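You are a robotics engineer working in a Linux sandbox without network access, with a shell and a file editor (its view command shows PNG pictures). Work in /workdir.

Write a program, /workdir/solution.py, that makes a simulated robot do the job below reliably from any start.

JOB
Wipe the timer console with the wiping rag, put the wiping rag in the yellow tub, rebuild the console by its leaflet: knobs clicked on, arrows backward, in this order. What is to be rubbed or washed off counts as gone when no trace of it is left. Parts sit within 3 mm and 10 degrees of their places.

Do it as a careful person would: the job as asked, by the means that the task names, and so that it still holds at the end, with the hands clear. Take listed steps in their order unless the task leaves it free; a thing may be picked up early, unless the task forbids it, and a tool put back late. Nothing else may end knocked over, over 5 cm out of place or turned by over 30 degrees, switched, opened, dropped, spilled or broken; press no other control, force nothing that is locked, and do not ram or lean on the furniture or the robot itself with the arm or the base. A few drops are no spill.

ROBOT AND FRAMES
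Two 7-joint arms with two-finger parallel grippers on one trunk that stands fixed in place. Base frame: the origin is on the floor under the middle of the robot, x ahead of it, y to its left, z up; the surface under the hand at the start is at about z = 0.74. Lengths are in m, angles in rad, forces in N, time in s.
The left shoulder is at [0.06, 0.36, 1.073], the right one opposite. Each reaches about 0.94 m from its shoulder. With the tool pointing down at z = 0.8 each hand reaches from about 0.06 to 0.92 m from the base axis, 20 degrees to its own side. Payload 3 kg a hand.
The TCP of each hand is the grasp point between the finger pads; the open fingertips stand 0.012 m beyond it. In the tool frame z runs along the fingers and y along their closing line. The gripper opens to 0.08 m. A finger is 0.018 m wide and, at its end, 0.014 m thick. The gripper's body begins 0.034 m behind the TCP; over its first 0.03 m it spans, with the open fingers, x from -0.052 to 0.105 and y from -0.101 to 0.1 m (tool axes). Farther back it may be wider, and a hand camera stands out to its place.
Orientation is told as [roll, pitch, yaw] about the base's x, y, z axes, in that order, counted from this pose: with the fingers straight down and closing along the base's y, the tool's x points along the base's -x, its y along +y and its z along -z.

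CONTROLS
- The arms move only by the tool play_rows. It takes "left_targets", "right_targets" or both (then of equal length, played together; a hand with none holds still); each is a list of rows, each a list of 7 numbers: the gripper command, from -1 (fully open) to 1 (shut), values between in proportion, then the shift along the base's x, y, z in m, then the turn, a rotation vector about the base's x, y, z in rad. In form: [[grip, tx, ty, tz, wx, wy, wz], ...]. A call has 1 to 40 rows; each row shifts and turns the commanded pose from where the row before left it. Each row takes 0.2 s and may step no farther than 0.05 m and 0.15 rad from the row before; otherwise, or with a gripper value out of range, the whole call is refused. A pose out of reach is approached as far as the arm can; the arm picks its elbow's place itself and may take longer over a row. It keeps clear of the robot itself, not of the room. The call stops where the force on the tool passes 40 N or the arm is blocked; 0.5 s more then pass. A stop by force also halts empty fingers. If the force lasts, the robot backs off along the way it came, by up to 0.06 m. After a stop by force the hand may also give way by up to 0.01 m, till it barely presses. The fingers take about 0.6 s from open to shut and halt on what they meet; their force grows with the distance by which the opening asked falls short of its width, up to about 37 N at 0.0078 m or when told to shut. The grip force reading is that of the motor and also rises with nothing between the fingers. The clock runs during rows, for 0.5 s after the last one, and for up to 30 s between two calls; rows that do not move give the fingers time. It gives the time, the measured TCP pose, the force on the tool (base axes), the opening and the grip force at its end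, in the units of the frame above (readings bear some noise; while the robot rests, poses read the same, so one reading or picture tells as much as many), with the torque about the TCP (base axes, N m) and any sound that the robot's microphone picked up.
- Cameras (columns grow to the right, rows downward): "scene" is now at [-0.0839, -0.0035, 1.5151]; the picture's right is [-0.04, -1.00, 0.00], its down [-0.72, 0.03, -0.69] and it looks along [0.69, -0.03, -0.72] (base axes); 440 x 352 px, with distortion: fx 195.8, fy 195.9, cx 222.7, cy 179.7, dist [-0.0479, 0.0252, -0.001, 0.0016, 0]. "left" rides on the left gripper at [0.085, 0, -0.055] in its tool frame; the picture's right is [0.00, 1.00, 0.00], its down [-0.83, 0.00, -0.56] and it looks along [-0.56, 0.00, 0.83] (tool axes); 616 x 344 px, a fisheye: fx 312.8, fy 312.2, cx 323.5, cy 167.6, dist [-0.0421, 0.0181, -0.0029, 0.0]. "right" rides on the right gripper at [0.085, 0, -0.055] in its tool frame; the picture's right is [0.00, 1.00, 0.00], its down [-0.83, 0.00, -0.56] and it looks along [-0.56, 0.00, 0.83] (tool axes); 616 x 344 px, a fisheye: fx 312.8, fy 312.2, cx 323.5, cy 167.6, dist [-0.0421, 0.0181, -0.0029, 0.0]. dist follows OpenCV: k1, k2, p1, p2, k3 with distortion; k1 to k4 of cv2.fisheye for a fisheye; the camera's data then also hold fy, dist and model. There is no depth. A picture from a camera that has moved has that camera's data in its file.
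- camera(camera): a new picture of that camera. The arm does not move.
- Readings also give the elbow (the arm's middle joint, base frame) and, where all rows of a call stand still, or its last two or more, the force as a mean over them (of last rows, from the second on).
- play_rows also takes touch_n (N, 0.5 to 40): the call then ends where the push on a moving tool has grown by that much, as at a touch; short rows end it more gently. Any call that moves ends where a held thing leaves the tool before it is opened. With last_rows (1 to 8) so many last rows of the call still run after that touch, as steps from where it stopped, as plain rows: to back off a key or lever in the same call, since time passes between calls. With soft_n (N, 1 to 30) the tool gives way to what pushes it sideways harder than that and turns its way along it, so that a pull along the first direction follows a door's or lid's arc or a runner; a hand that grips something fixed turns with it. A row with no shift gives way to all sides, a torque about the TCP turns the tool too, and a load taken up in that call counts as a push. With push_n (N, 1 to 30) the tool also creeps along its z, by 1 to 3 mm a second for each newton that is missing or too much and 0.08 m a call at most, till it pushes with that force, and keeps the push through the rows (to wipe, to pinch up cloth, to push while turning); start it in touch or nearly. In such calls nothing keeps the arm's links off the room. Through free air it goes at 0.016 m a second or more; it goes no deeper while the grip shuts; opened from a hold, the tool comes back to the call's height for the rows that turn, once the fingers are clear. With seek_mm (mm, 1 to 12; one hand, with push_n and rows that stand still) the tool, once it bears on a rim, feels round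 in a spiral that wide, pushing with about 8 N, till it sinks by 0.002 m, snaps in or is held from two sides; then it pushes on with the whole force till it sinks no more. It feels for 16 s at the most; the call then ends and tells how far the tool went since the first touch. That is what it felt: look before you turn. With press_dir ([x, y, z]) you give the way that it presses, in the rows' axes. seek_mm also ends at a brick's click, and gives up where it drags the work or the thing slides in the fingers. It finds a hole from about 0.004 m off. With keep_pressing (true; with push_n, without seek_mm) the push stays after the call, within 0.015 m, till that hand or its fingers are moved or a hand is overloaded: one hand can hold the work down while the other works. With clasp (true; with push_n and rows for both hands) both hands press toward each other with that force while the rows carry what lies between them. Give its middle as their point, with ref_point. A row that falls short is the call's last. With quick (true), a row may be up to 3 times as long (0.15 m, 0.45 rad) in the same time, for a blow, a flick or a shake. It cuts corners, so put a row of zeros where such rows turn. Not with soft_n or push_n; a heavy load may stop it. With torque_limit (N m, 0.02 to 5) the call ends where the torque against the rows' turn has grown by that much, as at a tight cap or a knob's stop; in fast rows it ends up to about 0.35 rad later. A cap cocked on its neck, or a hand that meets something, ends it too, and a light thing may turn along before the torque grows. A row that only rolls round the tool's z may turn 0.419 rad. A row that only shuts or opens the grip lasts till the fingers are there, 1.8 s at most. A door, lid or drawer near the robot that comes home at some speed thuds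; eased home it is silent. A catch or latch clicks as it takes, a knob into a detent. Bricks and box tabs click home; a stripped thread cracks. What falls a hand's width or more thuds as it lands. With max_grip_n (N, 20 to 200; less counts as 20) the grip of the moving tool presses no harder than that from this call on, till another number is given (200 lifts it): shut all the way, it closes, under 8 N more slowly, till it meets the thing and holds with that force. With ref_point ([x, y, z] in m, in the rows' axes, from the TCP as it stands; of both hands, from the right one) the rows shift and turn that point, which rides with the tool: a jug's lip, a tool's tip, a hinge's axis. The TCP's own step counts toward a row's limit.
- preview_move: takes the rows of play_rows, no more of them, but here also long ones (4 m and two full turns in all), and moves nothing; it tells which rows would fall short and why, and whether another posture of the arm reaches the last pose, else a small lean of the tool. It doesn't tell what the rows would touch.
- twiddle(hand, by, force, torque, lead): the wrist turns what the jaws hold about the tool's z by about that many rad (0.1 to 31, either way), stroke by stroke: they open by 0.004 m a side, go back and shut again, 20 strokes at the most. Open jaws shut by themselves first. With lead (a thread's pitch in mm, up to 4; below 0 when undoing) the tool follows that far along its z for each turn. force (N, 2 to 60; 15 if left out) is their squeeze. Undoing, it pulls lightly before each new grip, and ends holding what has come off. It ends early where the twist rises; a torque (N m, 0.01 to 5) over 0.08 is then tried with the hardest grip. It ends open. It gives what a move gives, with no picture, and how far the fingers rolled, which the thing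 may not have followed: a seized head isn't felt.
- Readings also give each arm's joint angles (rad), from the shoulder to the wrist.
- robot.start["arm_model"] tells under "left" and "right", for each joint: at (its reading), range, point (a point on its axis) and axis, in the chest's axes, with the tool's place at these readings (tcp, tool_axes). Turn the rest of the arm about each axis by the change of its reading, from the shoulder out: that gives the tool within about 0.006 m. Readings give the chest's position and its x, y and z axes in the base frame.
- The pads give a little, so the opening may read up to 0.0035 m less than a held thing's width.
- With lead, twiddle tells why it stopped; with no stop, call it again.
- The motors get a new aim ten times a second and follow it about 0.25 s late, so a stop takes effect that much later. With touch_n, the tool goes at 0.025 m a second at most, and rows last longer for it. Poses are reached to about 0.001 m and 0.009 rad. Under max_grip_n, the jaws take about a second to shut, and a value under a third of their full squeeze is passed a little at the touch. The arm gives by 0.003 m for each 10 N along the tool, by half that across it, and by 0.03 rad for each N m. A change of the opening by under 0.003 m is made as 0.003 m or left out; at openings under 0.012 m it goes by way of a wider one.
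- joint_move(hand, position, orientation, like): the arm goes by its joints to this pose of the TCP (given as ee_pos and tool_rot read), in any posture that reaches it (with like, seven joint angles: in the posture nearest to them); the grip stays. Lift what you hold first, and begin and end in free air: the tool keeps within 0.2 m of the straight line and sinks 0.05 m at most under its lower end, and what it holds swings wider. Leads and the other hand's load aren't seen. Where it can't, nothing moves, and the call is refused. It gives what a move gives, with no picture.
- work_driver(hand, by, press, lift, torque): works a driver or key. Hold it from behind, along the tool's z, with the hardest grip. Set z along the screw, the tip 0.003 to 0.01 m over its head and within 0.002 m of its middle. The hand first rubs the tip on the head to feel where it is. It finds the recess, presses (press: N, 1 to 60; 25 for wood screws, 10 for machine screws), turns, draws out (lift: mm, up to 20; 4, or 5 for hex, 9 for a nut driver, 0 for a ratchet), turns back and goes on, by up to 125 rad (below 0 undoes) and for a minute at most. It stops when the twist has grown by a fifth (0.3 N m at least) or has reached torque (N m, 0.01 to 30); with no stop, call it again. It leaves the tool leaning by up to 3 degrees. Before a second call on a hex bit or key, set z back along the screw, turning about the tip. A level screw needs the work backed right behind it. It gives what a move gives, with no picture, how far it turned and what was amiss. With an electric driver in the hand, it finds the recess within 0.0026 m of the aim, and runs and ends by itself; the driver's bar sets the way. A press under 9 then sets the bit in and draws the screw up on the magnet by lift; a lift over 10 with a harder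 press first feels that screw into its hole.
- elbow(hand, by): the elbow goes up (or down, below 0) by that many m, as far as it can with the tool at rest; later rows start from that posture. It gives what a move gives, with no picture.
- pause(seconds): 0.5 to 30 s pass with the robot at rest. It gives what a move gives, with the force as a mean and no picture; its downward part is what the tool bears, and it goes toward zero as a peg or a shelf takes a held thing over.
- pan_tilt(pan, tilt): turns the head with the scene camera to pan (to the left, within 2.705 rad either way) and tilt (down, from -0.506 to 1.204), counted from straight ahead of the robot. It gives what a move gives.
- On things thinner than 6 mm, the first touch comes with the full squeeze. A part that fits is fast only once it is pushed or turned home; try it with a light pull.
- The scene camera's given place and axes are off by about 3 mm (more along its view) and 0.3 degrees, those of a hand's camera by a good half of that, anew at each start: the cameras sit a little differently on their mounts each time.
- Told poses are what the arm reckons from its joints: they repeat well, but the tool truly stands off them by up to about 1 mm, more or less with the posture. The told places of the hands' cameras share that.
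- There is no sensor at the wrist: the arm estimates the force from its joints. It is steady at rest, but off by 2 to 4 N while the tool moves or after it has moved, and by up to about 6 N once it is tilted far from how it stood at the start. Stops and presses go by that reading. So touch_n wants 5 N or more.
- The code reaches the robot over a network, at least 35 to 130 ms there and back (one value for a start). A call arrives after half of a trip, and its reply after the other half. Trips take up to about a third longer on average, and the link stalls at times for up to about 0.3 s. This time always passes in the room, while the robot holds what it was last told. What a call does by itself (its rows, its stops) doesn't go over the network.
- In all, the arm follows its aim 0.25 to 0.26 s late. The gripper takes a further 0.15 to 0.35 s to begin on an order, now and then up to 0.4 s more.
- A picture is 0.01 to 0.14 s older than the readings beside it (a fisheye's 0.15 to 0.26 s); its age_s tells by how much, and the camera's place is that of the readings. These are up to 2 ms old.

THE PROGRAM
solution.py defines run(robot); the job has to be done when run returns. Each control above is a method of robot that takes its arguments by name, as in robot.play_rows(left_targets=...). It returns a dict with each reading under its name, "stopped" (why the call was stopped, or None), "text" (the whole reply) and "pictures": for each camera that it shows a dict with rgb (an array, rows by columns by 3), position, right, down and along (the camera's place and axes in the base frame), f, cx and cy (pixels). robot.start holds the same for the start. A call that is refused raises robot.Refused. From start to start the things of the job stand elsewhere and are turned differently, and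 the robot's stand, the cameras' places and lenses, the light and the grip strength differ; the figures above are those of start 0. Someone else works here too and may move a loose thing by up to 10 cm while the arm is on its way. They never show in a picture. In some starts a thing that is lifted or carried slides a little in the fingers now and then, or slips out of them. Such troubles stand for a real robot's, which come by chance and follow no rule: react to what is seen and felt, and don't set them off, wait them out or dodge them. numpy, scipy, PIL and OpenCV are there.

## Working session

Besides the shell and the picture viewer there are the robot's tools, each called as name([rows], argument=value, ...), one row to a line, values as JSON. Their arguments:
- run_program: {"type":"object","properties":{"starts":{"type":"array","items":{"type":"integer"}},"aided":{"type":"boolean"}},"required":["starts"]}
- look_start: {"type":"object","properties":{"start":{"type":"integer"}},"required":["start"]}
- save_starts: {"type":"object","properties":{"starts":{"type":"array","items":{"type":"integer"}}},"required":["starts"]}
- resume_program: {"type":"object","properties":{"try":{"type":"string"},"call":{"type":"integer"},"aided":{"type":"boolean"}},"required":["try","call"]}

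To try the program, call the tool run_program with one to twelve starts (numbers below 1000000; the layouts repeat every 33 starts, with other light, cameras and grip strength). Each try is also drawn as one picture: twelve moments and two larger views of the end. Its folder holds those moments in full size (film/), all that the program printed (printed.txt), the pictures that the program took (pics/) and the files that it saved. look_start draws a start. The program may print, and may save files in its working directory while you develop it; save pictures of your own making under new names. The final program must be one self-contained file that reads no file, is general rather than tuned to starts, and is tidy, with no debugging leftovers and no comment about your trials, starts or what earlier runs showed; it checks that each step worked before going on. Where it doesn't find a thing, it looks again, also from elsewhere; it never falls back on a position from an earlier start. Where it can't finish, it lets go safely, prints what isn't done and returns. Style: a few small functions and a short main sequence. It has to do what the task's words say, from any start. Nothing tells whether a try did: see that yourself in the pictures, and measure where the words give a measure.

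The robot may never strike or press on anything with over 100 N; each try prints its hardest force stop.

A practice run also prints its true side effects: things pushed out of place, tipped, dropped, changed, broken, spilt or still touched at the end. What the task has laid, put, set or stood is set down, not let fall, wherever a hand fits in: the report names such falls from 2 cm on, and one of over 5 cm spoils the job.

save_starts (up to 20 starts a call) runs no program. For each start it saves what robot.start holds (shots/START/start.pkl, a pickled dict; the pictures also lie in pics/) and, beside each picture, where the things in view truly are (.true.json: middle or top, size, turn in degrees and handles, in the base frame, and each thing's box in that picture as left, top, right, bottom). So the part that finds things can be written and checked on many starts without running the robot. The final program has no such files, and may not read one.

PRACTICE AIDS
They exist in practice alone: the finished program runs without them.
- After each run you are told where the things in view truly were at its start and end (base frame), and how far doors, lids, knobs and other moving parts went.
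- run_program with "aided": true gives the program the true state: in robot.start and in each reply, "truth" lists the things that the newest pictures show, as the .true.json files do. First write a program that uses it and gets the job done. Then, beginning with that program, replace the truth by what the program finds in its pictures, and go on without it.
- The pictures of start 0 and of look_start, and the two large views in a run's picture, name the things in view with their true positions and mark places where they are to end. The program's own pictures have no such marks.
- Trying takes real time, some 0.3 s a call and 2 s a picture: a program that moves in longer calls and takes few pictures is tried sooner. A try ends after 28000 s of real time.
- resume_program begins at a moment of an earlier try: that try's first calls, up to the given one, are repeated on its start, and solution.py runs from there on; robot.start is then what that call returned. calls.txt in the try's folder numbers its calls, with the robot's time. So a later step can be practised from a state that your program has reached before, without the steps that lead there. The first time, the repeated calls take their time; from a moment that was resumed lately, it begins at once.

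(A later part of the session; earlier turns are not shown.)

```bash
cd /workdir; cat src/40_heights.py; sed -n 1,225p src/50_scene.py
```

```text
# ---------------------------------------------------------------- the table as a height map

class Heights:
    """The height of whatever stands on the table, in cells of 2 mm."""
    CELL, CORNER, SHAPE = 0.002, np.array([0.2, -0.95]), (450, 850)
    XY = CORNER + CELL * np.moveaxis(np.indices(SHAPE), 0, -1)

    def __init__(self, z=TABLE):
        self.z = np.full(self.SHAPE, z, np.float32)

    @classmethod
    def cells(cls, points):
        index = np.rint((np.asarray(points)[..., :2] - cls.CORNER) / cls.CELL).astype(int)
        return np.clip(index[..., 0], 0, cls.SHAPE[0] - 1), np.clip(index[..., 1], 0, cls.SHAPE[1] - 1)

    @classmethod
    def footprint(cls, points):
        hull = cv2.convexHull(np.stack(cls.cells(points)[::-1], -1).astype(np.int32))
        return cv2.fillConvexPoly(np.zeros(cls.SHAPE, np.uint8), hull, 1) > 0

    def add(self, where, z):
        self.z = np.where(where, np.maximum(self.z, z), self.z).astype(np.float32)

    def add_block(self, points):
        self.add(self.footprint(points), points[:, 2].max())

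    def at(self, points):
        return self.z[self.cells(points)]

    def lift(self, poses, points, floor=TABLE):
        """How far each pose has to rise for its points to be clear; below zero where there is room."""
        placed = place(poses, points)
        return (np.maximum(self.at(placed), floor) - placed[..., 2]).max(-1)


class Overhead:
    """Pictures laid onto the height map, each cell from the views that look down on it most steeply."""

    def __init__(self, views, heights, above=0.0):
        points = at_height(Heights.XY, heights.z + above).astype(np.float32)
        self.views, self.pixels, self.weights = views, [view.project(points) for view in views], []
        for view in views:
            sight = np.float32(view.eye) - points
            weight = view.shows(points) * (sight[..., 2] / np.linalg.norm(sight, axis=-1)) ** 10
            for rise in (0.01, 0.025, 0.04):
                weight *= heights.at(points + rise * sight / np.maximum(sight[..., 2:], 0.01)) < points[..., 2] + rise
            self.weights.append(np.float32(weight))
        self.seen = sum(self.weights) > 0.002

    def __call__(self, picture_of):
        total = sum(weight * cv2.remap(picture_of(view), pixels, None, cv2.INTER_LINEAR)
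                    for view, pixels, weight in zip(self.views, self.pixels, self.weights))
        return self.seen * total / (sum(self.weights) + 1e-9)

    def tint(self, name):
        return self(lambda view: view.tints[name])


def disc(radius):
    return cv2.getStructuringElement(cv2.MORPH_ELLIPSE, (2 * round(radius / Heights.CELL) + 1,) * 2)


def opened(image, radius):
    return cv2.morphologyEx(np.float32(image), cv2.MORPH_OPEN, disc(radius))


def depth_within(mask):
    return Heights.CELL * cv2.distanceTransform(np.uint8(mask), cv2.DIST_L2, 5)


def largest(mask):
    _, labels, stats, _ = cv2.connectedComponentsWithStats(np.uint8(mask))
    return labels == 1 + stats[1:, cv2.CC_STAT_AREA].argmax() if len(stats) > 1 else labels > 0


def peaks(image, least, most=6):
    """The places of a map's highest peaks, the highest first."""
    image = np.float32(image + 1e-4 * RANDOM.random(image.shape))
    tops = (image == cv2.dilate(image, disc(0.024))) & (image > least)
    return list(Heights.XY[tops][np.argsort(-image[tops])[:most]])


# ---------------------------------------------------------------- finding things

def best_fit(shape, views, seeds, shift, twist, spread=1.2):
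    """The pose of a large thing from the view that shows it best, or None."""
    if not len(seeds):
        return None
    found, score = max((fit(shape, view, seeds, shift, twist, ((5, 6, 4), (2.5, 2, 5), (spread, 1, 15)))
                        for view in views), key=lambda result: result[1])
    return found if score > shape.least else None


def find_console(views, dials):
    """From its red and its blue boss, then by its edges."""
    overhead = Overhead(views, Heights(FACE + 0.008))
    reds, blues = (peaks(blur(overhead.tint(colour), 8 if colour in dials else 4), 0.15) for colour in ("red", "blue"))
    seeds = [pose([*red, FACE], yawed(np.arctan2(*(red - blue)[::-1]))) @ pose(-at_height(BOSSES["red"], 0))
             for red in reds for blue in blues if abs(np.linalg.norm(red - blue) - 0.17) < 0.02]
    return best_fit(console_shape(dials), views, seeds, 0.003, (0.02, 0.02, 0.015))


def rested(console, board):
    """The console set onto the board. It can be aslant only where it hangs far over the board's edge."""
    on_board = Heights.footprint(board)
    if depth_within(on_board)[Heights.cells(console[:3, 3])] > 0.025 or angle(console[:3, 2], UP) < 0.035:
        console = levelled(console)
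    underside = place(console, lattice(np.linspace(-0.22, 0.22, 45), np.linspace(-0.05, 0.05, 11), [BOARD - FACE]))
    return raised(console, (np.where(on_board[Heights.cells(underside)], BOARD, TABLE - 0.003) - underside[:, 2]).max())


def find_tub(views):
    ring = disc(0.084) - np.pad(disc(0.064), 10)
    spots = peaks(cv2.filter2D(Overhead(views, Heights(TABLE + 0.04)).tint("yellow"), -1, ring / ring.sum()), 0.25, 8)
    seeds = [pose([*spot, TABLE + 0.055], yawed(yaw)) for spot in spots for yaw in np.arange(0, np.pi, 0.1)]
    return best_fit(SHAPES["tub"], views, seeds, (0.008, 0.008, 0), (0, 0, 0.04), 2.5)


def find_board(views):
    """The corners of the wooden board."""
    wood = Overhead(views, Heights(BOARD)).tint("wood") > 0.6
    wood = largest(cv2.morphologyEx(opened(wood, 0.004), cv2.MORPH_CLOSE, disc(0.02)))
    if wood.sum() * Heights.CELL ** 2 < 0.03:
        return None
    return at_height(cv2.boxPoints(cv2.minAreaRect(np.float32(Heights.XY[wood]))), BOARD)


def find_leaflet(views, board):
    """The middle of the leaflet's foot, which stands behind the board."""
    back = board[np.argsort(board[:, 0])[2:], :2].mean(0)
    grid = lattice(np.arange(0, 0.15, 0.01), np.arange(-0.1, 0.1, 0.015), np.radians([-96, -90, -84]))
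    seeds = pose(at_height(back + grid[:, :2], TABLE), yawed(grid[:, 2]))
    return best_fit(SHAPES["leaflet"], views, seeds, (0.004, 0.006, 0), (0, 0, 0.02))


def find_rag(views, heights):
    """The cells that the rag covers."""
    rag = largest(opened(blur(Overhead(views, heights, 0.012).tint("rag"), 2) > 0.45, 0.006))
    return rag if rag.sum() * Heights.CELL ** 2 > 0.002 else None


def rag_clings(view):
    """Whether the rag hangs from one of the open fingers."""
    below = [lattice((-0.005, 0.005), side * np.linspace(0.03, 0.044, 4), (0.005, 0.015, 0.025)) for side in (-1, 1)]
    return sample(view.tints["rag"], view.project(place(view.tool, below))).mean(1).max() > 0.3


def newest(found, known):
    return known if found is None else found


class Scene:
    """What stands where, as last seen."""

    def __init__(self):
        self.console = self.tub = self.board = self.leaflet = self.rag = self.bare = None
        self.fixed, self.clothes = Heights(), Heights()
        self.spots, self.dials, self.knobs = {}, [], []     # loose parts; the bosses that have their dial, their knob

    def survey(self, views, is_last):
        """Take in pictures of the whole table. Tells whether the large things are all known.

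        Only the last of a series may do without the console, which the rag can hide.
        """
        console = find_console(views, self.dials)
        self.console = newest(console, self.console)
        self.tub, self.board = newest(find_tub(views), self.tub), newest(find_board(views), self.board)
        if self.board is not None:
            self.leaflet = newest(find_leaflet(views, self.board), self.leaflet)
        if any(thing is None for thing in (self.console if is_last else console, self.tub, self.board, self.leaflet)):
            return False
        self.console, self.fixed, self.clothes = rested(self.console, self.board), Heights(), Heights()
        self.fixed.add_block(self.board)
        across, behind = np.moveaxis((Heights.XY - self.leaflet[:2, 3]) @ self.leaflet[:2, :2], -1, 0)
        self.fixed.add((abs(across) < 0.215) & (abs(behind - 0.1) < 0.103),
                       TABLE + np.maximum(behind + 0.003, 0.01) * np.tan(LEAFLET_SLOPE))
        for view in views:
            self.hide_knobs(view)
        heights = self.heights()
        overhead = Overhead(views, heights, 0.008)
        cloth = opened((overhead.tint("yellow") + overhead.tint("teal") > 0.5) & ~self.over_tub(0.012), 0.008)
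        inside = depth_within(cv2.morphologyEx(cloth, cv2.MORPH_CLOSE, disc(0.012)))
        self.clothes.add(inside > 0, TABLE + np.minimum(0.01 + 1.8 * inside, 0.11))
        self.bare = (blur(overhead.tint("grey"), 2) > 0.6) & (heights.z < TABLE + 0.002)
        self.spots = {kind: self.find_spots(kind, overhead) for kind in (*BOSSES, "knob")}
        self.rag = find_rag(views, heights)
        return True

    def over_tub(self, margin):
        return Heights.footprint(place(self.tub, at_height(rectangle(0.085 + margin, 0.09 + margin), 0)))

    def over_console(self, margin):
        return Heights.footprint(place(self.console, at_height(rectangle(0.23 + margin, 0.06 + margin), 0)))

    def is_loose(self):
        """Whether the console stands out over the board's edge, and so is not between its cleats."""
        return Heights.footprint(self.board)[self.over_console(0)].mean() < 0.9

    def in_tub(self):
        """Where the hand lets go of the rag."""
        return at_height(self.tub[:2, 3], TABLE + 0.038)

    def seat(self, kind, boss):
        """Where a part belongs."""
        return self.console @ pose([*BOSSES[boss], 0.020 if kind == "knob" else 0.0045])

    def heights(self):
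        """The height map of the rigid things that stay where they are."""
        heights = Heights()
        heights.z = self.fixed.z
        if self.tub is not None:
            heights.add(self.over_tub(0) & ~self.over_tub(-0.012), self.tub[2, 3])
        if self.console is not None:
            face = self.console[2, 3] - (Heights.XY - self.console[:2, 3]) @ self.console[:2, 2]
            heights.add(self.over_console(0), face)
            bumps = [(NOZZLE, 0.014, 0.026)]
            for boss, spot in BOSSES.items():
                bumps += [(spot, 0.027 if boss in self.dials else 0.01, 0.009),
                          (spot, 0.016, 0.031) if boss in self.knobs else (spot, 0.003, 0.019)]
            for spot, radius, top in bumps:
                heights.add_block(place(self.console, at_height(circle(radius) + spot, top)))
        return heights

    def obstacles(self, but=None, clothes=True):
        """The height map that a hand has to clear, with the loose parts, save one at the place but."""
        heights = self.heights()
        heights.add(clothes, self.clothes.z)
        if self.console is not None:
            heights.add(self.over_console(0.012), BOARD + 0.014)
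        for kind, spots in self.spots.items():
            loose, radius = (3 - len(self.knobs), 0.018) if kind == "knob" else (kind not in self.dials, 0.027)
            for spot in spots[:loose]:
                if but is None or np.linalg.norm(spot[:2] - but[:2]) > 0.025:
                    heights.add_block(spot + at_height(circle(radius), 0.02 if kind == "knob" else 0.01))
        heights.z = cv2.dilate(heights.z, disc(0.004))
        return heights

    def note(self, kind, spot):
        """The part that is being fetched is at this place."""
        others = [other for other in self.spots[kind] if np.linalg.norm(other[:2] - spot[:2]) > 0.025]
        self.spots[kind][:] = [spot, *others[len(others) == len(self.spots[kind]):]]

    def free_place(self):
        """The middle of the widest patch of bare table near the robot."""
        room = np.minimum(depth_within(self.bare & (self.obstacles().z < TABLE + 0.002)), 0.11)
        room -= 0.1 * np.linalg.norm(Heights.XY - [0.46, -0.1], axis=-1)
        room -= 0.5 * np.maximum(0.38 - np.linalg.norm(abs(Heights.XY) - SHOULDER[:2], axis=-1), 0)
        return at_height(Heights.XY[np.unravel_index(room.argmax(), room.shape)], TABLE)

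    def find_spots(self, kind, overhead):
        """Places where there may be a knob, or the dial of that colour, the likeliest first."""
        rim = self.over_console(0.005) & ~self.over_console(-0.014)
        usable = overhead.seen & (self.fixed.z < BOARD + 0.001) & (self.clothes.z < TABLE + 0.02) & ~rim
        if kind == "knob":
            white = usable * overhead(lambda view: view.layers["white"])
            around = cv2.dilate(blur(white, 2.5), disc(0.03) - np.pad(disc(0.028), 1))
            strength = blur(blur(white, 3) - np.maximum(around, 0.6), 1.5) + 0.04
            strength[self.over_console(0)] *= 0.5
        else:
            strength = cv2.filter2D(usable * overhead.tint(kind), -1, disc(0.028) / disc(0.028).sum()) - 0.15
        heights, in_reach = self.heights(), abs(Heights.XY[..., 0] - 0.63) < 0.35
        return [at_height(spot, heights.at(spot) + 0.008) for spot in peaks(strength * in_reach, 0.06)]

    def hide_knobs(self, view):
        """Keep the knobs that are on from passing for loose ones."""
        for boss in self.knobs:
            body = place(self.seat("knob", boss), 1.3 * SHAPES["knob"].body)
            if view.shows(body).any():
                view.hide(body)

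    def spots_near(self, kind, view, near):
        """The three places in a close view that are most worth searching for a part last seen at near."""
        self.hide_knobs(view)
        spots = self.find_spots(kind, Overhead([view], self.heights(), 0.008))
        spots.sort(key=lambda spot: np.linalg.norm(spot - near))
        spots = [spot for spot in spots if np.linalg.norm(spot - near) < 0.14]
        if not spots or np.linalg.norm((spots[0] - near)[:2]) > 0.008:
            spots.insert(1, near)
        return spots[:3]

    def locate(self, kind, view, near, before=None):
        """The pose of the part that rests at or near a place, from a close view, or None. before is its last pose."""
        shape, heights, spots = SHAPES[kind], self.heights(), self.spots_near(kind, view, near)

        def unsupported(trials):
            gap = np.maximum(heights.lift(trials, shape.base), TABLE - place(trials, shape.body)[..., 2].min(-1))
            tipping = angle(trials[..., 2:3, :3], RESTING).min(-1) * (kind == "knob")
            return 2 * np.maximum(abs(gap) - 0.002, 0) + 0.15 * np.minimum(tipping, 0.12)

        best, most = None, shape.least
        if before is not None:
            found, score = fit(shape, view, before, 0.002, 0.04, ((3, 1, 5), (2, 1, 5), (1.2, 1, 12)), unsupported)
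            best, most = (found, score + 0.012) if score > most else (best, most)
        for spot, (axes, kept) in itertools.product(spots, ((STANDING, 30), (LYING, 100))):
            seeds = raised(pose(spot, axes), heights.lift(pose(spot, axes), shape.base))
            stages = ((5, kept, 3), (3, kept // 3, 5), (2, kept // 10, 6), (1.2, 2, 14))
            found, score = fit(shape, view, seeds, 0.004, 0.1, stages, unsupported)
            score -= 0.06 * (kind == "knob" and found[2, 3] > FACE)      # white lettering is somewhat like a knob
            if score > most:
                best, most = found, score
            if most > shape.least + 0.065:
                break
        return None if best is None else settled(best, shape, heights, view.eye)

    def sight_tub(self, view):
        """Follow the tub, should it have been moved."""
        def moved(trials):
```

```bash
cd /workdir; cat src/60_arm.py src/70_bench.py src/80_wipe.py
```

```text
# ---------------------------------------------------------------- arms

CAMERA, SIGHT = np.array([0.085, 0, -0.055]), np.array([-0.56, 0, 0.83])    # in the tool's frame
HANGING_RAG = at_height(circle(0.05, 8), 0.17)
HOVER = 0.05
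UPRIGHT = [0, -0.85, 0, 2.7, 0, 1.25, 0]                                    # the joints of an arm at rest


def hand_points(opening):
    """Points on the fingers and on the rest of the hand, in the tool's frame."""
    fingers = [(x, side * (opening / 2 + y), z) for side in (-1, 1) for x in (-0.009, 0, 0.009)
               for y, z in ((0, 0.012), (0.007, 0.012), (0.014, 0.012), (0.014, 0), (0.02, -0.015), (0.027, -0.03))]
    return np.array(fingers), np.concatenate([
        lattice(np.linspace(-0.024, 0.024, 4), np.linspace(-0.102, 0.102, 13), [-0.034]),
        lattice((-0.03, 0.03), np.linspace(-0.102, 0.102, 7), (-0.06, -0.11)),
        lattice((-0.052, -0.038), (-0.016, 0, 0.016), (-0.044, -0.08)),
        lattice((0.076, 0.094, 0.112), (-0.015, 0, 0.015), (-0.047, -0.08)),
        at_height(circle(0.093, 12), -0.12), at_height(circle(0.11, 12), -0.2)])


def tool_axes(yaw, pitch=0.0, roll=0.0):
    """Tool axes: pitch leans the tool about its closing line, the camera going up; roll tilts that line."""
    angles = np.stack(np.broadcast_arrays(yaw, roll, pitch), -1).astype(float)
    return Rotation.from_euler("ZXY", angles.reshape(-1, 3)).as_matrix().reshape(angles.shape + (3,)) @ DOWN


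def tool_choices(yaw_step, pitches, rolls=(0,)):
    return tool_axes(*np.radians(lattice(np.arange(0, 360, yaw_step), pitches, rolls)).T)


def lean_of(poses):
    return angle(poses[..., :3, 2], -UP)


def unless(allowed):
    """A cost that rules out what is not allowed."""
    return np.where(allowed, 0, np.inf)


class Arm:
    def __init__(self, robot, name):
        self.robot, self.name, self.side = robot, name, 1 if name == "left" else -1
        self.shoulder = SHOULDER * [1, self.side, 1]
        self.rest = pose([0.33, 0.48 * self.side, 1.1], DOWN)
        self.reading, self.opening, self.snaps, self.offsets = robot.start, 0.08, 0, []
        self.holds, self.held = None, np.eye(4)     # the kind of thing in the hand, and its pose in the tool's frame

    @property
    def pose(self):
        axes = Rotation.from_euler("xyz", self.reading[self.name + "_tool_rot"]).as_matrix() @ DOWN
        return pose(self.reading[self.name + "_ee_pos"], axes)

    @property
    def width(self):
        return self.reading[self.name + "_grip_width"]

    def split(self, poses):
        """The tool's lean as a rotation vector, its yaw within the wrist's range, and the wrist's turn."""
        axis = np.cross(poses[..., :3, 2], UP)
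        lean = axis / np.sinc(lean_of(poses) / np.pi)[..., None]
        level = turn(-lean) @ poses[..., :3, :3] @ DOWN
        out = poses[..., :3, 3] - 0.2 * poses[..., :3, 2] - self.shoulder
        middle = np.arctan2(out[..., 1], out[..., 0]) - self.side * np.pi / 4
        wrist = wrap(np.arctan2(level[..., 1, 0], level[..., 0, 0]) - middle)
        return lean, middle + wrist, wrist

    def strain(self, poses):
        """Zero for easy poses, rising toward the limits of the arm, infinite beyond them."""
        z = poses[..., :3, 2]
        out = poses[..., :3, 3] - 0.207 * z - self.shoulder
        along = np.sum(out * z, -1)
        stretch = np.hypot(along, np.sqrt(np.sum(out ** 2, -1) - along ** 2) - 0.088)
        near = np.maximum.reduce([(stretch - 0.68) / 0.035, (0.38 - stretch) / 0.11,
                                  (np.abs(self.split(poses)[2]) - 2.3) / 0.4, 0 * stretch])
        return np.where(near < 1, near ** 2, np.inf)

    def line(self, start, goal, step=0.045):
        """Poses from start to goal, one for each row, turning the way that the wrist allows."""
        (lean0, yaw0, _), (lean1, yaw1, _) = self.split(start), self.split(goal)
        shift = goal[:3, 3] - start[:3, 3]
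        count = np.ceil(max(np.linalg.norm(shift) / step, (abs(yaw1 - yaw0) + np.linalg.norm(lean1 - lean0)) / 0.14))
        t = np.arange(1, count + 1) / max(count, 1)
        axes = turn(lean0 + np.outer(t, lean1 - lean0)) @ yawed(yaw0 + t * (yaw1 - yaw0)) @ DOWN
        return list(pose(start[:3, 3] + np.outer(t, shift), axes))

    def rows(self, path):
        path = [self.pose, *path]
        return [[1 - self.opening / 0.04, *(b[:3, 3] - a[:3, 3]).tolist(),
                 *Rotation.from_matrix(b[:3, :3] @ a[:3, :3].T).as_rotvec().tolist()] for a, b in zip(path, path[1:])]

    def follow(self, path, **options):
        """Play a path of poses. Gives the reason why it stopped, or None."""
        rows = self.rows(path)
        for first in range(0, len(rows), 40):
            self.reading = self.robot.play_rows(**{self.name + "_targets": rows[first:first + 40]}, **options)
            self.snaps += sum(line.startswith("heard") and "snap" in line for line in self.reading["text"].splitlines())
            if self.reading["stopped"]:
                return self.reading["stopped"]
        return None

    def glide(self, goal, step=0.045, **options):
        return self.follow(self.line(self.pose, goal, step) + [goal], **options)

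    def stay(self, rows, **options):
        return self.follow([self.pose] * rows, **options)

    def jaws(self, opening):
        """Set the opening. A stop by force halts the fingers too, so they are then told again."""
        self.opening = opening
        for _ in range(3):
            if not self.stay(3):
                return

    def grip(self, kind, held, least, most):
        """Shut the jaws on a thing whose width is within these bounds."""
        self.jaws(0.0)
        if not least < self.width < most:
            raise Failed(f"the jaws missed the {NAMES[kind]}")
        self.holds, self.held = kind, held

    def release(self):
        """Open the jaws a little and draw the hand up."""
        self.jaws(np.clip(self.width + 0.014, 0.05 if self.holds == "rag" else 0.03, 0.08))
        self.holds = None
        self.glide(raised(self.pose, 0.05), 0.02)
        self.jaws(0.08)

    def lower(self, goal, touch=8):
        """Go to goal slowly, or till the hand touches something. Tells by how much it stays above goal."""
        self.glide(goal, 0.003, touch_n=touch)
        self.check_hold()
        return self.pose[2, 3] - goal[2, 3]

    def is_fast(self):
        """Ease off, then lift what the hand holds a little. Tells whether it resists."""
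        self.stay(4)
        start = self.pose
        stopped = self.glide(raised(start, 0.008), 0.002, touch_n=5)
        return bool(stopped) and self.pose[2, 3] < start[2, 3] + 0.004

    def check_hold(self):
        if self.holds and self.width < (0.001 if self.holds == "rag" else 0.006):
            raise Failed(f"the {NAMES[self.holds]} slipped out of the hand")

    def route(self, goal, heights):
        """Up, across and down to goal, as low as the height map allows."""
        start, points = self.pose, np.concatenate(hand_points(max(self.opening, self.width)))
        if self.holds:
            points = np.r_[points, HANGING_RAG if self.holds == "rag" else place(self.held, SHAPES[self.holds].body)]
        across = np.array([start] + self.line(start, goal, 0.01))
        level = (across[:, 2, 3] + heights.lift(across, points, floor=BOARD + 0.02)).max() + 0.015
        corners = [start, *(raised(end, max(0.0, level - end[2, 3])) for end in (start, goal)), goal]
        return [p for a, b in zip(corners, corners[1:]) for p in self.line(a, b)] + [goal]

    def can_follow(self, path):
        rows = self.rows(path[::-(len(path) // 40 + 1)][::-1])
        return "every row is in reach" in self.robot.preview_move(**{self.name + "_targets": rows})["text"]

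    def distance(self, poses):
        """How far poses are from the tool's, counting 0.1 m for a radian."""
        turned = np.arccos(np.clip((np.einsum("...ij,ij", poses[..., :3, :3], self.pose[:3, :3]) - 1) / 2, -1, 1))
        return np.linalg.norm(poses[..., :3, 3] - self.pose[:3, 3], axis=-1) + 0.1 * turned

    def travel(self, goal, heights):
        if self.distance(goal) > 0.003:
            stopped = self.follow(self.route(goal, heights))
            self.check_hold()
            if stopped or self.distance(goal) > 0.01:
                raise Failed(f"the {self.name} hand did not get to its place")

    def unwind(self):
        """Over many moves the elbow drifts to the side, till the shoulder is at its limit. Bring it back up."""
        if abs(self.reading[self.name + "_joint angles"][2]) > 0.4:
            with contextlib.suppress(self.robot.Refused):
                self.reading = self.robot.joint_move(hand=self.name, position=self.reading[self.name + "_ee_pos"],
                                                     orientation=self.reading[self.name + "_tool_rot"], like=UPRIGHT)

    def look(self):
        return View(self.robot.camera(camera=self.name)["pictures"][self.name], self.pose, self.width, self.offsets)


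class Bench:
    """The two arms, and what they know of the table."""
    LOOKOUTS = {"right": [(0.48, -0.2), (0.69, -0.45), (0.67, -0.15)], "left": [(0.68, 0.2), (0.5, 0.32)]}

    def __init__(self, robot):
        self.scene, self.arms = Scene(), [Arm(robot, name) for name in self.LOOKOUTS]
        self.variety, self.amiss = 0, []

    def other(self, arm):
        return self.arms[arm is self.arms[0]]

    def park(self, arm):
        if not arm.holds:
            if arm.opening < 0.08:
                arm.release()
            arm.travel(arm.rest, self.scene.obstacles())
            arm.unwind()

    def go(self, arm, goal):
        self.park(self.other(arm))
        arm.travel(goal, self.scene.obstacles())

    def survey(self):
        """Look over the whole table, each time from somewhat different places, and again from nearer if need be."""
        for number, nearer in enumerate((0, 0.08, 0.04)):
            views = []
            for arm in sorted(self.arms, key=lambda arm: -arm.distance(arm.rest)):
                for lookout in self.LOOKOUTS[arm.name]:
                    x, y, yaw = self.variety * RANDOM.uniform(-1, 1, 3) * [0.02, 0.04, 0.2]
                    self.go(arm, pose([lookout[0] + x - nearer, lookout[1] + y, 1.12], tool_axes(yaw, 0.25)))
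                    views.append(arm.look())
            self.variety = 1
            if self.scene.survey(views, is_last=number == 2):
                return
        raise Failed("the console, its board, its leaflet and the tub are not all to be seen")

    def choose(self, poses, costs, above=0.0, arms=None):
        """The arm and the index of the cheapest pose that it can come down to from above."""
        arms = arms or self.arms
        costs = np.array([cost + 0.3 * np.maximum(arm.strain(poses), arm.strain(raised(poses, above)))
                          + 0.3 * np.minimum(arm.distance(poses), 0.6) + 0.03 * abs(arm.split(poses)[2])
                          for arm, cost in zip(arms, np.broadcast_to(costs, (len(arms), len(poses))))])
        for _ in range(10):
            which, index = np.unravel_index(costs.argmin(), costs.shape)
            if costs[which, index] == np.inf:
                break
            arm, goal = arms[which], poses[index]
            self.park(self.other(arm))
            if arm.can_follow(arm.route(raised(goal, above), self.scene.obstacles()) + [goal]):
                return arm, index
            costs[which, np.einsum("kij,ij->k", poses[:, :3, :3], goal[:3, :3]) > 2.9] = np.inf
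        raise Failed("no arm gets there")

    def inspect(self, point, distance, unlike=()):
        """A picture of a point from about that distance: steeply from above, but from another side than those views."""
        axes = np.tile(tool_choices(15, range(-30, 36, 10), range(-30, 31, 15)), (2, 1, 1))
        farther = np.repeat([0, 0.06], len(axes) // 2)
        poses = pose(point - axes @ CAMERA - (distance + farther)[:, None] * (axes @ SIGHT), axes)
        room = -self.scene.obstacles().lift(poses, np.concatenate(hand_points(0.08)))
        costs = angle(axes @ SIGHT, -UP) + lean_of(poses) + 5 * farther + unless(room > 0.02)
        for view in unlike:
            costs += 4 * np.maximum(0.55 - angle(axes @ SIGHT, view.axes[:, 2]), 0)
        empty = [arm for arm in self.arms if not arm.holds]
        arm, index = self.choose(poses, costs + 0.15 * RANDOM.random(len(poses)), arms=empty)
        self.go(arm, poses[index])
        return arm.look()


# ---------------------------------------------------------------- wiping

RAG_AXES = tool_choices(15, (-15, -8, 0, 8, 15), (-10, 0, 10))[:, None]


def rag_costs(scene, poses):
    """What speaks against poses for work with the rag: a lean, and little room round the hand's body."""
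    body = hand_points(0.08)[1]
    room, rubbed = -scene.obstacles(clothes=False).lift(poses, body), np.maximum(scene.clothes.lift(poses, body), 0)
    return 2 * lean_of(poses) + 20 * rubbed + 20 * np.maximum(0.02 - room, 0) + unless(room > 0.003)


def ways_to_work(scene, arm, points):
    """For each way of leaning the tool, its pose at the first of the points, and the cost of reaching them all.

    On the console it may lean only a little, lest a finger's corner reach past the cloth and drag the console.
    """
    poses = pose(np.reshape(points, (-1, 3)), RAG_AXES)
    is_safe = (lean_of(poses) < 0.18) | ~scene.over_console(0)[Heights.cells(poses[..., :3, 3])]
    return poses[:, 0], rag_costs(scene, poses).max(1) + (0.5 * arm.strain(poses) + unless(is_safe)).max(1)


def can_work(scene, arm, points):
    return ways_to_work(scene, arm, points)[1].min() < np.inf


def hover_with_rag(bench, arm, points, above):
    """Bring the hand over the first of the points, turned so that it reaches them all. Gives its pose there."""
    poses, costs = ways_to_work(bench.scene, arm, points)
    goal = poses[bench.choose(poses, costs, above, [arm])[1]]
    bench.go(arm, raised(goal, above))
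    return goal


def rag_grasps(scene):
    """Tool poses over the rag, and their costs.

    The best are deep within it, have nothing rigid between the jaws, and have cloth under both fingertips.
    """
    if scene.rag is None:
        raise Failed("the rag is not to be seen")
    depth = blur(depth_within(scene.rag), 8)
    spots = Heights.XY[::5, ::5][depth[::5, ::5] > 0.4 * depth.max()]
    poses, heights = pose(at_height(spots, TABLE), RAG_AXES).reshape(-1, 4, 4), scene.obstacles(clothes=False)
    sweep = lattice((-0.012, 0.012), np.linspace(-0.056, 0.056, 20), [0.012])
    poses = raised(poses, np.maximum(heights.lift(poses, sweep), heights.lift(poses, hand_points(0.08)[1]) + 0.005))
    gap = poses[:, 2, 3] - scene.heights().at(poses[:, :3, 3])
    tips = depth_within(scene.rag)[Heights.cells(place(poses, lattice([0], (-0.047, 0.047), [0.012])))]
    return poses, (rag_costs(scene, poses) + 100 * (depth.max() - depth[Heights.cells(poses[:, :3, 3])]) + 60 * gap
                   + 60 * np.maximum(0.012 - tips, 0).sum(1))


def pick_rag(bench, points):
    """Take the rag by its middle, if possible with an arm that can work at the points. Gives that arm."""
    scene, before = bench.scene, None
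    unfit = np.array([[3 * (not can_work(scene, arm, points))] for arm in bench.arms])
    for _ in range(5):
        poses, costs = rag_grasps(scene)
        arm, index = bench.choose(poses, costs + unfit, 0.12)
        goal = poses[index]
        bench.go(arm, raised(goal, 0.12))
        if before is not None and np.linalg.norm((goal - before)[:2, 3]) < 0.025:
            break
        before, scene.rag = goal, find_rag([arm.look()], scene.heights())
    arm.glide(raised(goal, 0.045), 0.02)
    if arm.lower(goal, 6) > 0.03:
        raise Failed("something is in the way over the rag")
    arm.grip("rag", np.eye(4), 0.0015, 0.05)
    return arm


def shed_rag(arm):
    """Rise from the rag. A fold of it can stay hooked over a finger; that is twisted and shaken off."""
    low = arm.pose
    twisted = [low @ spun(by) for by in (1.2, -1.2)]
    for number in range(6):
        arm.glide(raised(low, 0.1), 0.02)
        if not rag_clings(arm.look()):
            return
        arm.glide(low, 0.02)
        if number % 2:
            arm.follow([raised(low, 0.1), low] * 3 + [low], quick=True)
        else:
            for goal in twisted:
                if arm.strain(goal) < 1:
                    arm.glide(goal)
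            arm.glide(low)


def lay_rag(bench, arm, point):
    goal = hover_with_rag(bench, arm, point, 0.17)
    arm.glide(raised(goal, 0.04), 0.015)
    arm.lower(goal, 6)
    arm.release()
    shed_rag(arm)
    bench.scene.rag = np.linalg.norm(Heights.XY - point[:2], axis=-1) < 0.05


def hold_rag(bench, points):
    """The arm that has the rag and can work at the points. The arms pass the rag on by way of the table."""
    for _ in range(3):
        arm = next((arm for arm in bench.arms if arm.holds), None) or pick_rag(bench, points)
        if can_work(bench.scene, arm, points):
            return arm
        lay_rag(bench, arm, bench.scene.free_place() + 0.025 * UP)
    raise Failed("no arm gets the rag there")


def strokes():
    """The corners of a path to and fro over the console's open end, lengthwise and then across it."""
    first, last, half = OPEN_END
    along = np.stack(np.meshgrid([first + 0.003, last], np.linspace(-0.9 * half, 0.9 * half, 6)), -1)
    across = np.stack(np.meshgrid(np.linspace(first + 0.006, last - 0.006, 7), [half, -half], indexing="ij"), -1)
    for lanes in (along, across):
        lanes[1::2] = lanes[1::2, ::-1].copy()
    return at_height(np.r_[along.reshape(-1, 2), across.reshape(-1, 2)], 0.016)


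def hold_console(bench, arm):
    """Press the console down by its other end, if the free hand gets there. It does so till it is parked."""
    console = bench.scene.console
    poses = console @ pose([0.16, 0, 0.014], tool_axes([0, np.pi], [0.3, -0.2]))    # leaning away from the rag
    with contextlib.suppress(Failed):
        goal = poses[bench.choose(poses, unless(arm.side * console[1, 0] > 0.3), HOVER, [arm])[1]]
        bench.go(arm, raised(goal, HOVER))
        arm.jaws(0.06)
        arm.lower(raised(goal, -0.016))
        for force in (8, 14):
            arm.stay(5, push_n=force, press_dir=[0, 0, -1], keep_pressing=True)


def rub(bench, arm, corners):
    """Rub the rag along the corners. Tells whether it got to their end without catching or sinking over an edge."""
    goal = hover_with_rag(bench, arm, np.r_[[corners.mean(0)], corners], 0.17)
    if bench.scene.is_loose():
        hold_console(bench, bench.other(arm))
    arm.glide(raised(goal, 0.03), 0.015)
    if not 0.001 < arm.lower(raised(goal, -0.012), 6) < 0.035:
        raise Failed("the rag does not bear on the console")
    press = {"push_n": 6, "press_dir": [0, 0, -1]}
    arm.stay(4, **press)
    for number, corner in enumerate(pose(corners + arm.pose[:3, 3] - goal[:3, 3], goal[:3, :3])):
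        stopped = arm.follow(arm.line(arm.pose, corner, 0.012 if number > 1 else 0.007), **press)
        arm.check_hold()
        if stopped or arm.pose[2, 3] < corner[2, 3] - 0.012:
            return False
    return True


def is_clean(bench, middle):
    """Glare can pass for dust, so a patch counts as dusty only if it looks so from three sides."""
    views, dust = [], True
    while len(views) < 3 and np.any(dust):
        views.append(bench.inspect(middle, 0.2, views))
        bench.scene.sight_console(views[-1])
        dust &= find_dust(views[-1], bench.scene.console)
    bench.scene.tub = newest(find_tub(views), bench.scene.tub)
    return not dust.any()


def wipe(bench):
    """Wipe the console till the other hand's camera sees no dust on it."""
    for _ in range(2):
        corners = place(bench.scene.console, strokes())
        arm, middle = hold_rag(bench, corners), corners.mean(0)
        is_rubbed = rub(bench, arm, corners)
        bench.go(arm, pose([0.62, middle[1] + 0.38 * arm.side, 1.05], DOWN))
        if is_clean(bench, middle) and is_rubbed:
            return
    raise Failed("dust is left on the console")


def stow(bench):
    """Lay the rag in the tub, and see that all of it is inside."""
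    scene = bench.scene
    arm = hold_rag(bench, scene.in_tub())
    hover_with_rag(bench, arm, scene.in_tub(), 0.2)
    scene.sight_tub(arm.look())
    lay_rag(bench, arm, scene.in_tub())
    bench.survey()
    if scene.rag is None or (scene.rag & ~scene.over_tub(0.005)).sum() > 0.03 * scene.rag.sum():
        raise Failed("the rag is not all in the tub")
```

```bash
cd /workdir; cat src/85_parts.py src/90_run.py; cat dev/hook.py
```

```text
# ---------------------------------------------------------------- dials and knobs

# Ways to take a part: its axis that the jaws close along (None: anywhere across its disc), its width there,
# the jaws' opening, how far they may have to twist it, and the tool's angles to its axis, from and to.
KNOB_GRIPS = [(0, 0.0112, 0.026, 0.12, 0, 1.75), (0, 0.0112, 0.044, 0.55, 0, 1.75),
              (1, 0.030, 0.046, 0.2, 0, 1.75), (None, 0.032, 0.048, 0, 1.6, 3.2)]
DIAL_GRIPS = [(None, 0.054, 0.066, 0, 0, 3.2), (None, 0.054, 0.076, 0, 0, 3.2)]
GRASP_AXES = tool_choices(7.5, (-25, -18, -10, 0, 10, 20, 30, 40, 45), range(-20, 21, 10))


def squaring(own, axis):
    """For a part's axes in the tool's frame: its line that the jaws close on, and its axes once they have."""
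    if axis is None:
        line = [0, 1, 0] - own[:, 1:2, 2] * own[:, :, 2]
    else:
        line = own[:, :, axis] * np.copysign(1, own[:, 1:2, axis])
    line /= np.linalg.norm(line, axis=1, keepdims=True) + 1e-9
    return line, between(line, np.array([0, 1, 0])) @ own


def grasps(scene, part, grip):
    """Tool poses round a part, its poses in the hand once the jaws have squared it, and the cost of each."""
    axis, width, opening, twist, least, most = grip
    axes = yawed(np.arctan2(part[1, axis or 0], part[0, axis or 0])) @ GRASP_AXES
    line, squared = squaring(np.swapaxes(axes, 1, 2) @ part[:3, :3], axis)
    sine, _, cosine = (squared[:, :, 2] * [1, 1, -1]).T
    depth = (0.012 * abs(cosine) + 0.009 * abs(sine) - 0.003) * (np.sign(cosine) if axis is None else 1)
    held = pose(-depth[:, None] * squared[:, :, 2], squared)
    tools = pose(part[:3, 3] - np.einsum("kij,kj->ki", axes, held[:, :3, 3]), axes)

    heights, (fingers, body) = scene.obstacles(part[:3, 3], clothes=False), hand_points(opening)
    rise = np.maximum.reduce([heights.lift(tools, fingers) + 0.001, heights.lift(tools, body) + 0.005, 0 * depth])
    tools, held[:, :3, 3] = raised(tools, rise), held[:, :3, 3] - rise[:, None] * axes[:, 2]
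    slant, skew = np.arctan2(sine, cosine), angle(line, np.array([0, 1, 0]))
    allowed = (least <= abs(slant)) & (abs(slant) <= most) & (abs(line[:, 2]) < 0.3) & (rise < 0.007)
    costs = (0.8 * lean_of(tools) + 0.8 * skew + 2 * abs(line[:, 2]) + 200 * rise + 0.002 / (opening - width)
             + 0.4 * (axis == 1) + 20 * np.maximum(scene.clothes.lift(tools, np.r_[fingers, body]), 0)
             + 20 * np.maximum(heights.lift(tools, body) + 0.015, 0)
             + 2 * abs(slant - np.clip(slant, -0.45, 0.85)) + 3 * abs(slant - np.clip(slant, -1.3, 1.7)))
    return tools, held, costs + unless(allowed & (axis is None or abs(line[:, 0]) < twist))


def seating_effort(arm, kind, held, seat):
    """How hard it is for the arm to seat parts that it holds like this; above 1 it had better not."""
    tools = seat @ np.linalg.inv(held)
    is_squared = (kind != "knob") | (abs(held[..., 1, 0]) > 0.7)        # a fin that is held by its ends can spin
    strain = np.maximum(arm.strain(tools), arm.strain(raised(tools, HOVER)))
    return np.maximum(lean_of(tools) / 0.3, strain) + unless(is_squared)


def find(bench, kind):
    """The pose of a loose part of that kind."""
    spots = bench.scene.spots[kind]
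    while spots:
        part = bench.scene.locate(kind, bench.inspect(spots[0], 0.17), spots[0])
        if part is not None:
            return part
        spots.pop(0)
    raise Failed(f"no loose {NAMES[kind]} is to be seen")


def hover_over(bench, kind, part, seat):
    """Bring a hand over the part for the best grasp. Gives the arm, the grasp, the part's pose in it, and the grip."""
    grips = KNOB_GRIPS if kind == "knob" else DIAL_GRIPS
    bench.scene.note(kind, part[:3, 3])
    tools, held, costs = map(np.concatenate, zip(*(grasps(bench.scene, part, grip) for grip in grips)))
    efforts = np.array([seating_effort(arm, kind, held, seat) for arm in bench.arms])
    arm, index = bench.choose(tools, costs + np.where(efforts < 0.75, 0.5 * efforts, 0.9), HOVER)
    bench.go(arm, raised(tools[index], HOVER))
    return arm, tools[index], held[index], grips[index * len(grips) // len(tools)]


def pick(bench, kind, seat):
    """Take a part, once a look from just above shows it where it was. Gives the arm that holds it."""
    part = find(bench, kind)
    for _ in range(5):
        before, arm = part, hover_over(bench, kind, part, seat)[0]
        part = bench.scene.locate(kind, arm.look(), before[:3, 3], before)
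        if part is None:
            part = find(bench, kind)
        if np.linalg.norm((part - before)[:3, 3]) < 0.007:
            break
    else:
        raise Failed(f"the {NAMES[kind]} does not stay in its place")
    arm, tool, held, (_, width, opening, *_) = hover_over(bench, kind, part, seat)
    arm.jaws(opening)
    arm.glide(raised(tool, 0.03), 0.02)
    if arm.lower(tool) > 0.003:
        raise Failed(f"a finger met something at the {NAMES[kind]}")
    arm.grip(kind, held, width - 0.004, width + 0.003)
    bench.scene.spots[kind].pop(0)
    return arm


def set_down(bench, arm):
    """Stand the held part where there is room, as upright as may be. On the console the hand can lean farther."""
    scene, kind, heights = bench.scene, arm.holds, bench.scene.obstacles()
    places = np.r_[[scene.free_place()], place(scene.console, [(-0.17, y, 0) for y in (-0.02, 0.02)])]
    axes = tool_choices(15, range(-60, 81, 5))
    tools = pose(places[:, None] - axes @ arm.held[:3, 3], axes).reshape(-1, 4, 4)
    tools = raised(tools, heights.lift(tools, place(arm.held, SHAPES[kind].body)))
    fingers, body = hand_points(arm.width + 0.014)
    tilt, high = angle(tools[:, :3, :3] @ arm.held[:3, 2], UP), np.arange(len(tools)) >= len(axes)
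    clear = (heights.lift(tools, fingers) < 0.003) & (heights.lift(tools, body) < -0.006)
    costs = 2 * tilt + 0.2 * lean_of(tools) + 0.8 * high + unless(clear & (~high | (tilt < 0.7)))
    goal = tools[bench.choose(tools, costs, HOVER, [arm])[1]]
    bench.go(arm, raised(goal, HOVER))
    arm.glide(raised(goal, 0.015), 0.02)
    arm.lower(raised(goal, -0.006), 6)
    spot = (arm.pose @ arm.held)[:3, 3]
    arm.release()
    scene.spots[kind].insert(0, spot)


def aim(bench, arm, boss):
    """Hold the part over its seat and measure both in one picture. Gives the tool's pose that seats it, or None."""
    scene, kind = bench.scene, arm.holds
    for _ in range(4):
        if seating_effort(arm, kind, arm.held, scene.seat(kind, boss)) > 1:
            return None
        bench.go(arm, raised(scene.seat(kind, boss) @ np.linalg.inv(arm.held), 0.06))
        view = arm.look()
        scene.sight_console(view)
        arm.held = in_hand(kind, view, arm.held)
        goal = scene.seat(kind, boss) @ np.linalg.inv(arm.held)
        if arm.distance(raised(goal, 0.06)) < 0.012:
            return goal
    return None


def push_home(arm, force):
    """Push slowly till the push has grown by that force."""
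    arm.glide(raised(arm.pose, -0.02), 0.001, touch_n=force)


def push_on(arm, goal):
    """Lower the held part onto its seat, feeling for it if need be, and push a knob home. Tells whether it is on."""
    snaps = arm.snaps
    arm.glide(raised(goal, 0.022), 0.02)
    arm.lower(raised(goal, -0.004), 7)
    for least, options in ((0.003, {}), (0.006, {"seek_mm": 4})):
        if arm.pose[2, 3] > goal[2, 3] + least and arm.snaps == snaps:
            arm.stay(8, push_n=9, press_dir=[0, 0, -1], **options)
    arm.check_hold()
    is_down = arm.pose[2, 3] < goal[2, 3] + 0.0045
    if arm.holds != "knob":
        return is_down
    for force in (20, 32):
        if is_down and arm.snaps == snaps:
            push_home(arm, force)
    if is_down and arm.snaps == snaps and arm.is_fast():
        push_home(arm, 32)
        return True
    return arm.snaps > snaps


def is_seated(scene, kind, boss, view):
    """Whether the picture shows the part within 3 mm and 10 degrees of its place."""
    scene.sight_console(view)
    seat = scene.seat(kind, boss)
    seeds = seat @ spun(np.arange(0, 2 * np.pi, np.pi / 18))
    found, score = fit(SHAPES[kind], view, seeds, (0.001, 0.001, 0), (0, 0, 0.05), ((3, 4, 4), (2, 2, 5), (1.2, 1, 12)))
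    error = np.linalg.inv(seat) @ found
    return (score > 0.04 and np.linalg.norm(error[:3, 3]) < 0.003
            and abs(np.arctan2(error[1, 0], error[0, 0])) < np.radians(10))


def put_on(bench, arm, boss):
    """Seat the held part and let go of it. Tells whether that came about."""
    for _ in range(3):
        goal = aim(bench, arm, boss)
        if goal is None:
            break
        if push_on(arm, goal):
            arm.release()
            return True
        arm.glide(raised(arm.pose, 0.02), 0.005)
    return False


def fetch_and_seat(bench, kind, boss):
    """A part that cannot go on as it was taken is stood down and taken anew. Gives the arm that seated it."""
    scene = bench.scene
    scene.spots[kind].sort(key=lambda spot: np.linalg.norm((spot - scene.seat(kind, boss)[:3, 3])[:2]) > 0.03)
    for _ in range(6):
        arm = pick(bench, kind, scene.seat(kind, boss))
        if put_on(bench, arm, boss):
            return arm
        set_down(bench, arm)
    raise Failed(f"the {NAMES[kind]} does not go on")


def mount(bench, kind, boss):
    """Put a dial or a knob in its place, and see that it sits right."""
    scene, views = bench.scene, []
    mounted = scene.knobs if kind == "knob" else scene.dials
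    if boss not in mounted:
        views.append(fetch_and_seat(bench, kind, boss).look())
        mounted.append(boss)
    while not (views and is_seated(scene, kind, boss, views[-1])):
        if len(views) < 3:
            views.append(bench.inspect(scene.seat(kind, boss)[:3, 3], 0.16, views))
        elif kind == "knob":        # once clicked on it does not turn, and pulling it off would lift the console
            bench.amiss.append(f"the knob on the {boss} dial is on, but does not sit right")
            return
        else:
            mounted.remove(boss)
            raise Failed(f"the {NAMES[kind]} does not sit right")


# ---------------------------------------------------------------- the job

def let_go(bench):
    """Put down whatever the hands hold, and open them."""
    for arm in bench.arms:
        try:
            arm.check_hold()
            if arm.holds == "rag":
                lay_rag(bench, arm, bench.scene.free_place() + 0.025 * UP)
            elif arm.holds:
                set_down(bench, arm)
        except Failed:
            if arm.width > 0.001:
                arm.lower(pose([*arm.pose[:2, 3], TABLE], arm.pose[:3, :3]))
        if arm.opening < 0.08:
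            arm.release()


def attempt(bench, step, *arguments):
    """Do a step; after a mishap look over the table and begin it anew. Tells whether it is done."""
    for number in range(8):
        try:
            if number:
                bench.survey()
            step(bench, *arguments)
            return True
        except Failed as trouble:
            print(f"{step.__name__}: {trouble}")
            let_go(bench)
    return False


def run(robot):
    bench = Bench(robot)
    steps = {"looking over the table": (Bench.survey,), "wiping the console": (wipe,), "the rag in the tub": (stow,),
             **{f"the {boss} dial": (mount, boss, boss) for boss in BOSSES},
             **{f"the knob on the {boss} dial": (mount, "knob", boss) for boss in BOSSES}}
    left = list(steps)
    while left and attempt(bench, *steps[left[0]]):
        left.pop(0)
    for arm in bench.arms:
        attempt(bench, Bench.park, arm)
    print("Not done: " + "; ".join(bench.amiss + left) if bench.amiss or left else "Done.")


# ======================= development hook (not part of the final program)
import pickle, time, builtins
_F = open('log.txt', 'w', buffering=1)
def print(*a):
    builtins.print(*a, file=_F)
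    if not str(a[0]).lstrip().startswith('#'): builtins.print('[%d]' % _N[0], *a)
_T, _LOG, _N = {}, [], [0]
_SC = []
def _truth(name, near):
    c = [t for t in _T.get('now', []) if t['name'] == name and 'centre' in t]
    return min(c, key=lambda t: np.linalg.norm(np.array(t['centre']) - near[:3])) if c else None
def _yaw(P): return np.degrees(np.arctan2(P[1, 0], P[0, 0]))
def _cmp(kind, P):
    if P is None: return 'None'
    o = '%s yaw %.0f tilt %.0f' % (np.round(P[:3, 3], 3).tolist(), _yaw(P), np.degrees(angle(P[:3, 2], UP)))
    t = _truth({'knob': 'timer knob', 'console': 'timer console'}.get(kind, kind + ' dial'), P[:3, 3])
    if t:
        e = P[:3, 3] - t['centre'] - (np.array([0, 0, .007]) if kind == 'console' else 0)
        o += ' | err %s yaw %.0f truetilt %s' % (np.round(e * 1000, 1).tolist(), (_yaw(P) - t['yaw'] + 180) % 360 - 180, t['tilt'])
    return o
class _Robot:
    def __init__(s, r): s.r, s.start, s.Refused = r, r.start, r.Refused
    def __getattr__(s, name):
        def call(**k):
            out = getattr(s.r, name)(**k); _N[0] += 1
            if name == 'camera': _T['now'] = out.get('truth') or []; _T['pic'] = out['pictures'][k['camera']]
            if name == 'preview_move' and 'every row is in reach' not in out['text']: print(' #%d preview:' % _N[0], out['text'][:260].replace('\n', ' '))
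            if name == 'joint_move': print(' #%d UNWIND' % _N[0], k['hand'], _T.get('q' + k['hand']), '->', out[k['hand'] + '_joint angles'], out['stopped'])
            for h in ('left', 'right'):
                if h + '_joint angles' in out: _T['q' + h] = out[h + '_joint angles']; _T['q1'] = max(_T.get('q1', 0), abs(_T['q' + h][0]))
            if name == 'play_rows':
                h = 'left' if 'left_targets' in k else 'right'
                extra = [l[:150] for l in out['text'].split('\n') if not l.startswith(('left', 'right', 'chest', 'head', 't:', 'stopped', 'stops so far'))]
                opts = {a: b for a, b in k.items() if 'targets' not in a and a != 'press_dir'}
                if opts or out['stopped'] or extra:
                    print(' #%d t%.0f' % (_N[0], out['t']), h[0], opts, out[h + '_ee_pos'], 'F', out[h + '_force'], 'w', out[h + '_grip_width'], (out['stopped'] or '').split('): ')[-1].replace('the force on the tool changed by as much as was asked', 'TOUCH').split('; the comm')[0][:130], *extra)
                _T['elbow'] = min(_T.get('elbow', 9), out[h + '_elbow'][2])
            return out
        return call
def _wrap(owner, name, show):
    f = owner[name] if isinstance(owner, dict) else getattr(owner, name)
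    def g(*a, **k):
        n = len(_SC); r = f(*a, **k); show(r, _SC[n:], *a, **k); return r
    g.__name__ = name
    owner.__setitem__(name, g) if isinstance(owner, dict) else setattr(owner, name, g)
def _tool(P):
    A = P[:3, :3] @ DOWN; y, r, p = Rotation.from_matrix(A).as_euler('ZXY', degrees=True)
    return '%s yaw %.0f pitch %.0f roll %.0f' % (np.round(P[:3, 3], 4).tolist(), y, p, r)
_G = globals()
_wrap(_G, 'fit', lambda r, s, *a, **k: _SC.append(round(float(r[1]), 3)))
_wrap(Arm, 'look', lambda r, s, arm: _LOG.append(dict(n=_N[0], hand=arm.name, pic=_T['pic'], truth=_T['now'], tool=arm.pose, opening=arm.width, holds=arm.holds, held=arm.held)))
_wrap(Scene, 'locate', lambda r, s, S, kind, v, near, before=None: (print('#%d locate' % _N[0], kind, s, _cmp(kind, r)), _LOG[-1].update(locate=(kind, near, r), before=before, scene=(S.console, list(S.dials), list(S.knobs)))))
_wrap(Scene, 'sight_console', lambda r, s, S, v: (print('#%d console' % _N[0], s, _cmp('console', S.console)), _LOG[-1].update(console=S.console, dials=list(S.dials), knobs=list(S.knobs))))
_wrap(Scene, 'survey', lambda r, s, S, v, is_last=None: (print('#%d survey' % _N[0], r, _cmp('console', S.console), {k: [np.round(p[:2], 2).tolist() for p in q] for k, q in S.spots.items()}), _LOG[-1].update(survey=(list(S.dials), list(S.knobs)))))
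_wrap(_G, 'in_hand', lambda r, s, kind, v, held: _LOG[-1].update(inhand=r) or print('#%d in_hand' % _N[0], kind, s, 'moved', np.round((r - held)[:3, 3] * 1000, 1).tolist(), _cmp(kind, v.tool @ r)))
_wrap(_G, 'is_seated', lambda r, s, S, kind, boss, v: _LOG[-1].update(seated=(kind, boss)) or print('#%d seated' % _N[0], kind, boss, r, s, _cmp(kind, S.seat(kind, boss))))
_wrap(Arm, 'grip', lambda r, s, arm, kind, held, *a: print('#%d GRIP' % _N[0], arm.name, kind, _tool(arm.pose), 'w', arm.width, 'slant %.0f' % np.degrees(np.arctan2(held[0, 2], -held[2, 2]))))
_wrap(_G, 'set_down', lambda r, s, b, arm: print('#%d SET DOWN' % _N[0], _tool(arm.pose), 'tilt %.0f' % np.degrees(angle((arm.pose @ arm.held)[:3, 2], UP))))
_wrap(_G, 'aim', lambda r, s, b, arm, boss: print('#%d aim' % _N[0], boss, None if r is None else _tool(r)))
_wrap(_G, 'find_dust', lambda r, s, *a: (print('#%d dusty' % _N[0], r.sum()), _LOG[-1].update(dust=r)))
_wrap(_G, 'find_tub', lambda r, s, v: print('#%d tub' % _N[0], s, None if r is None else np.round(r[:2, 3], 3)))
_wrap(Scene, 'sight_tub', lambda r, s, S, v: print('#%d sight_tub' % _N[0], s, np.round(S.tub[:2, 3], 3), [t['centre'] for t in _T['now'] if t['name'] == 'yellow tub']))
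_wrap(_G, 'rag_clings', lambda r, s, v: print('#%d clings' % _N[0], r, [(t.get('centre'), t.get('top_z')) for t in _T['now'] if t['name'] == 'wiping rag']))
_run = run
def _main(robot): _run(robot)
def run(robot):
    try: _main(_Robot(robot))
    finally:
        print('calls', _N[0], 'pictures', len(_LOG), 'lowest elbow', _T.get('elbow'), 'q1', _T.get('q1'), 'cpu %.0f' % time.process_time())
        pickle.dump(_LOG, open('log.pkl', 'wb'))
```

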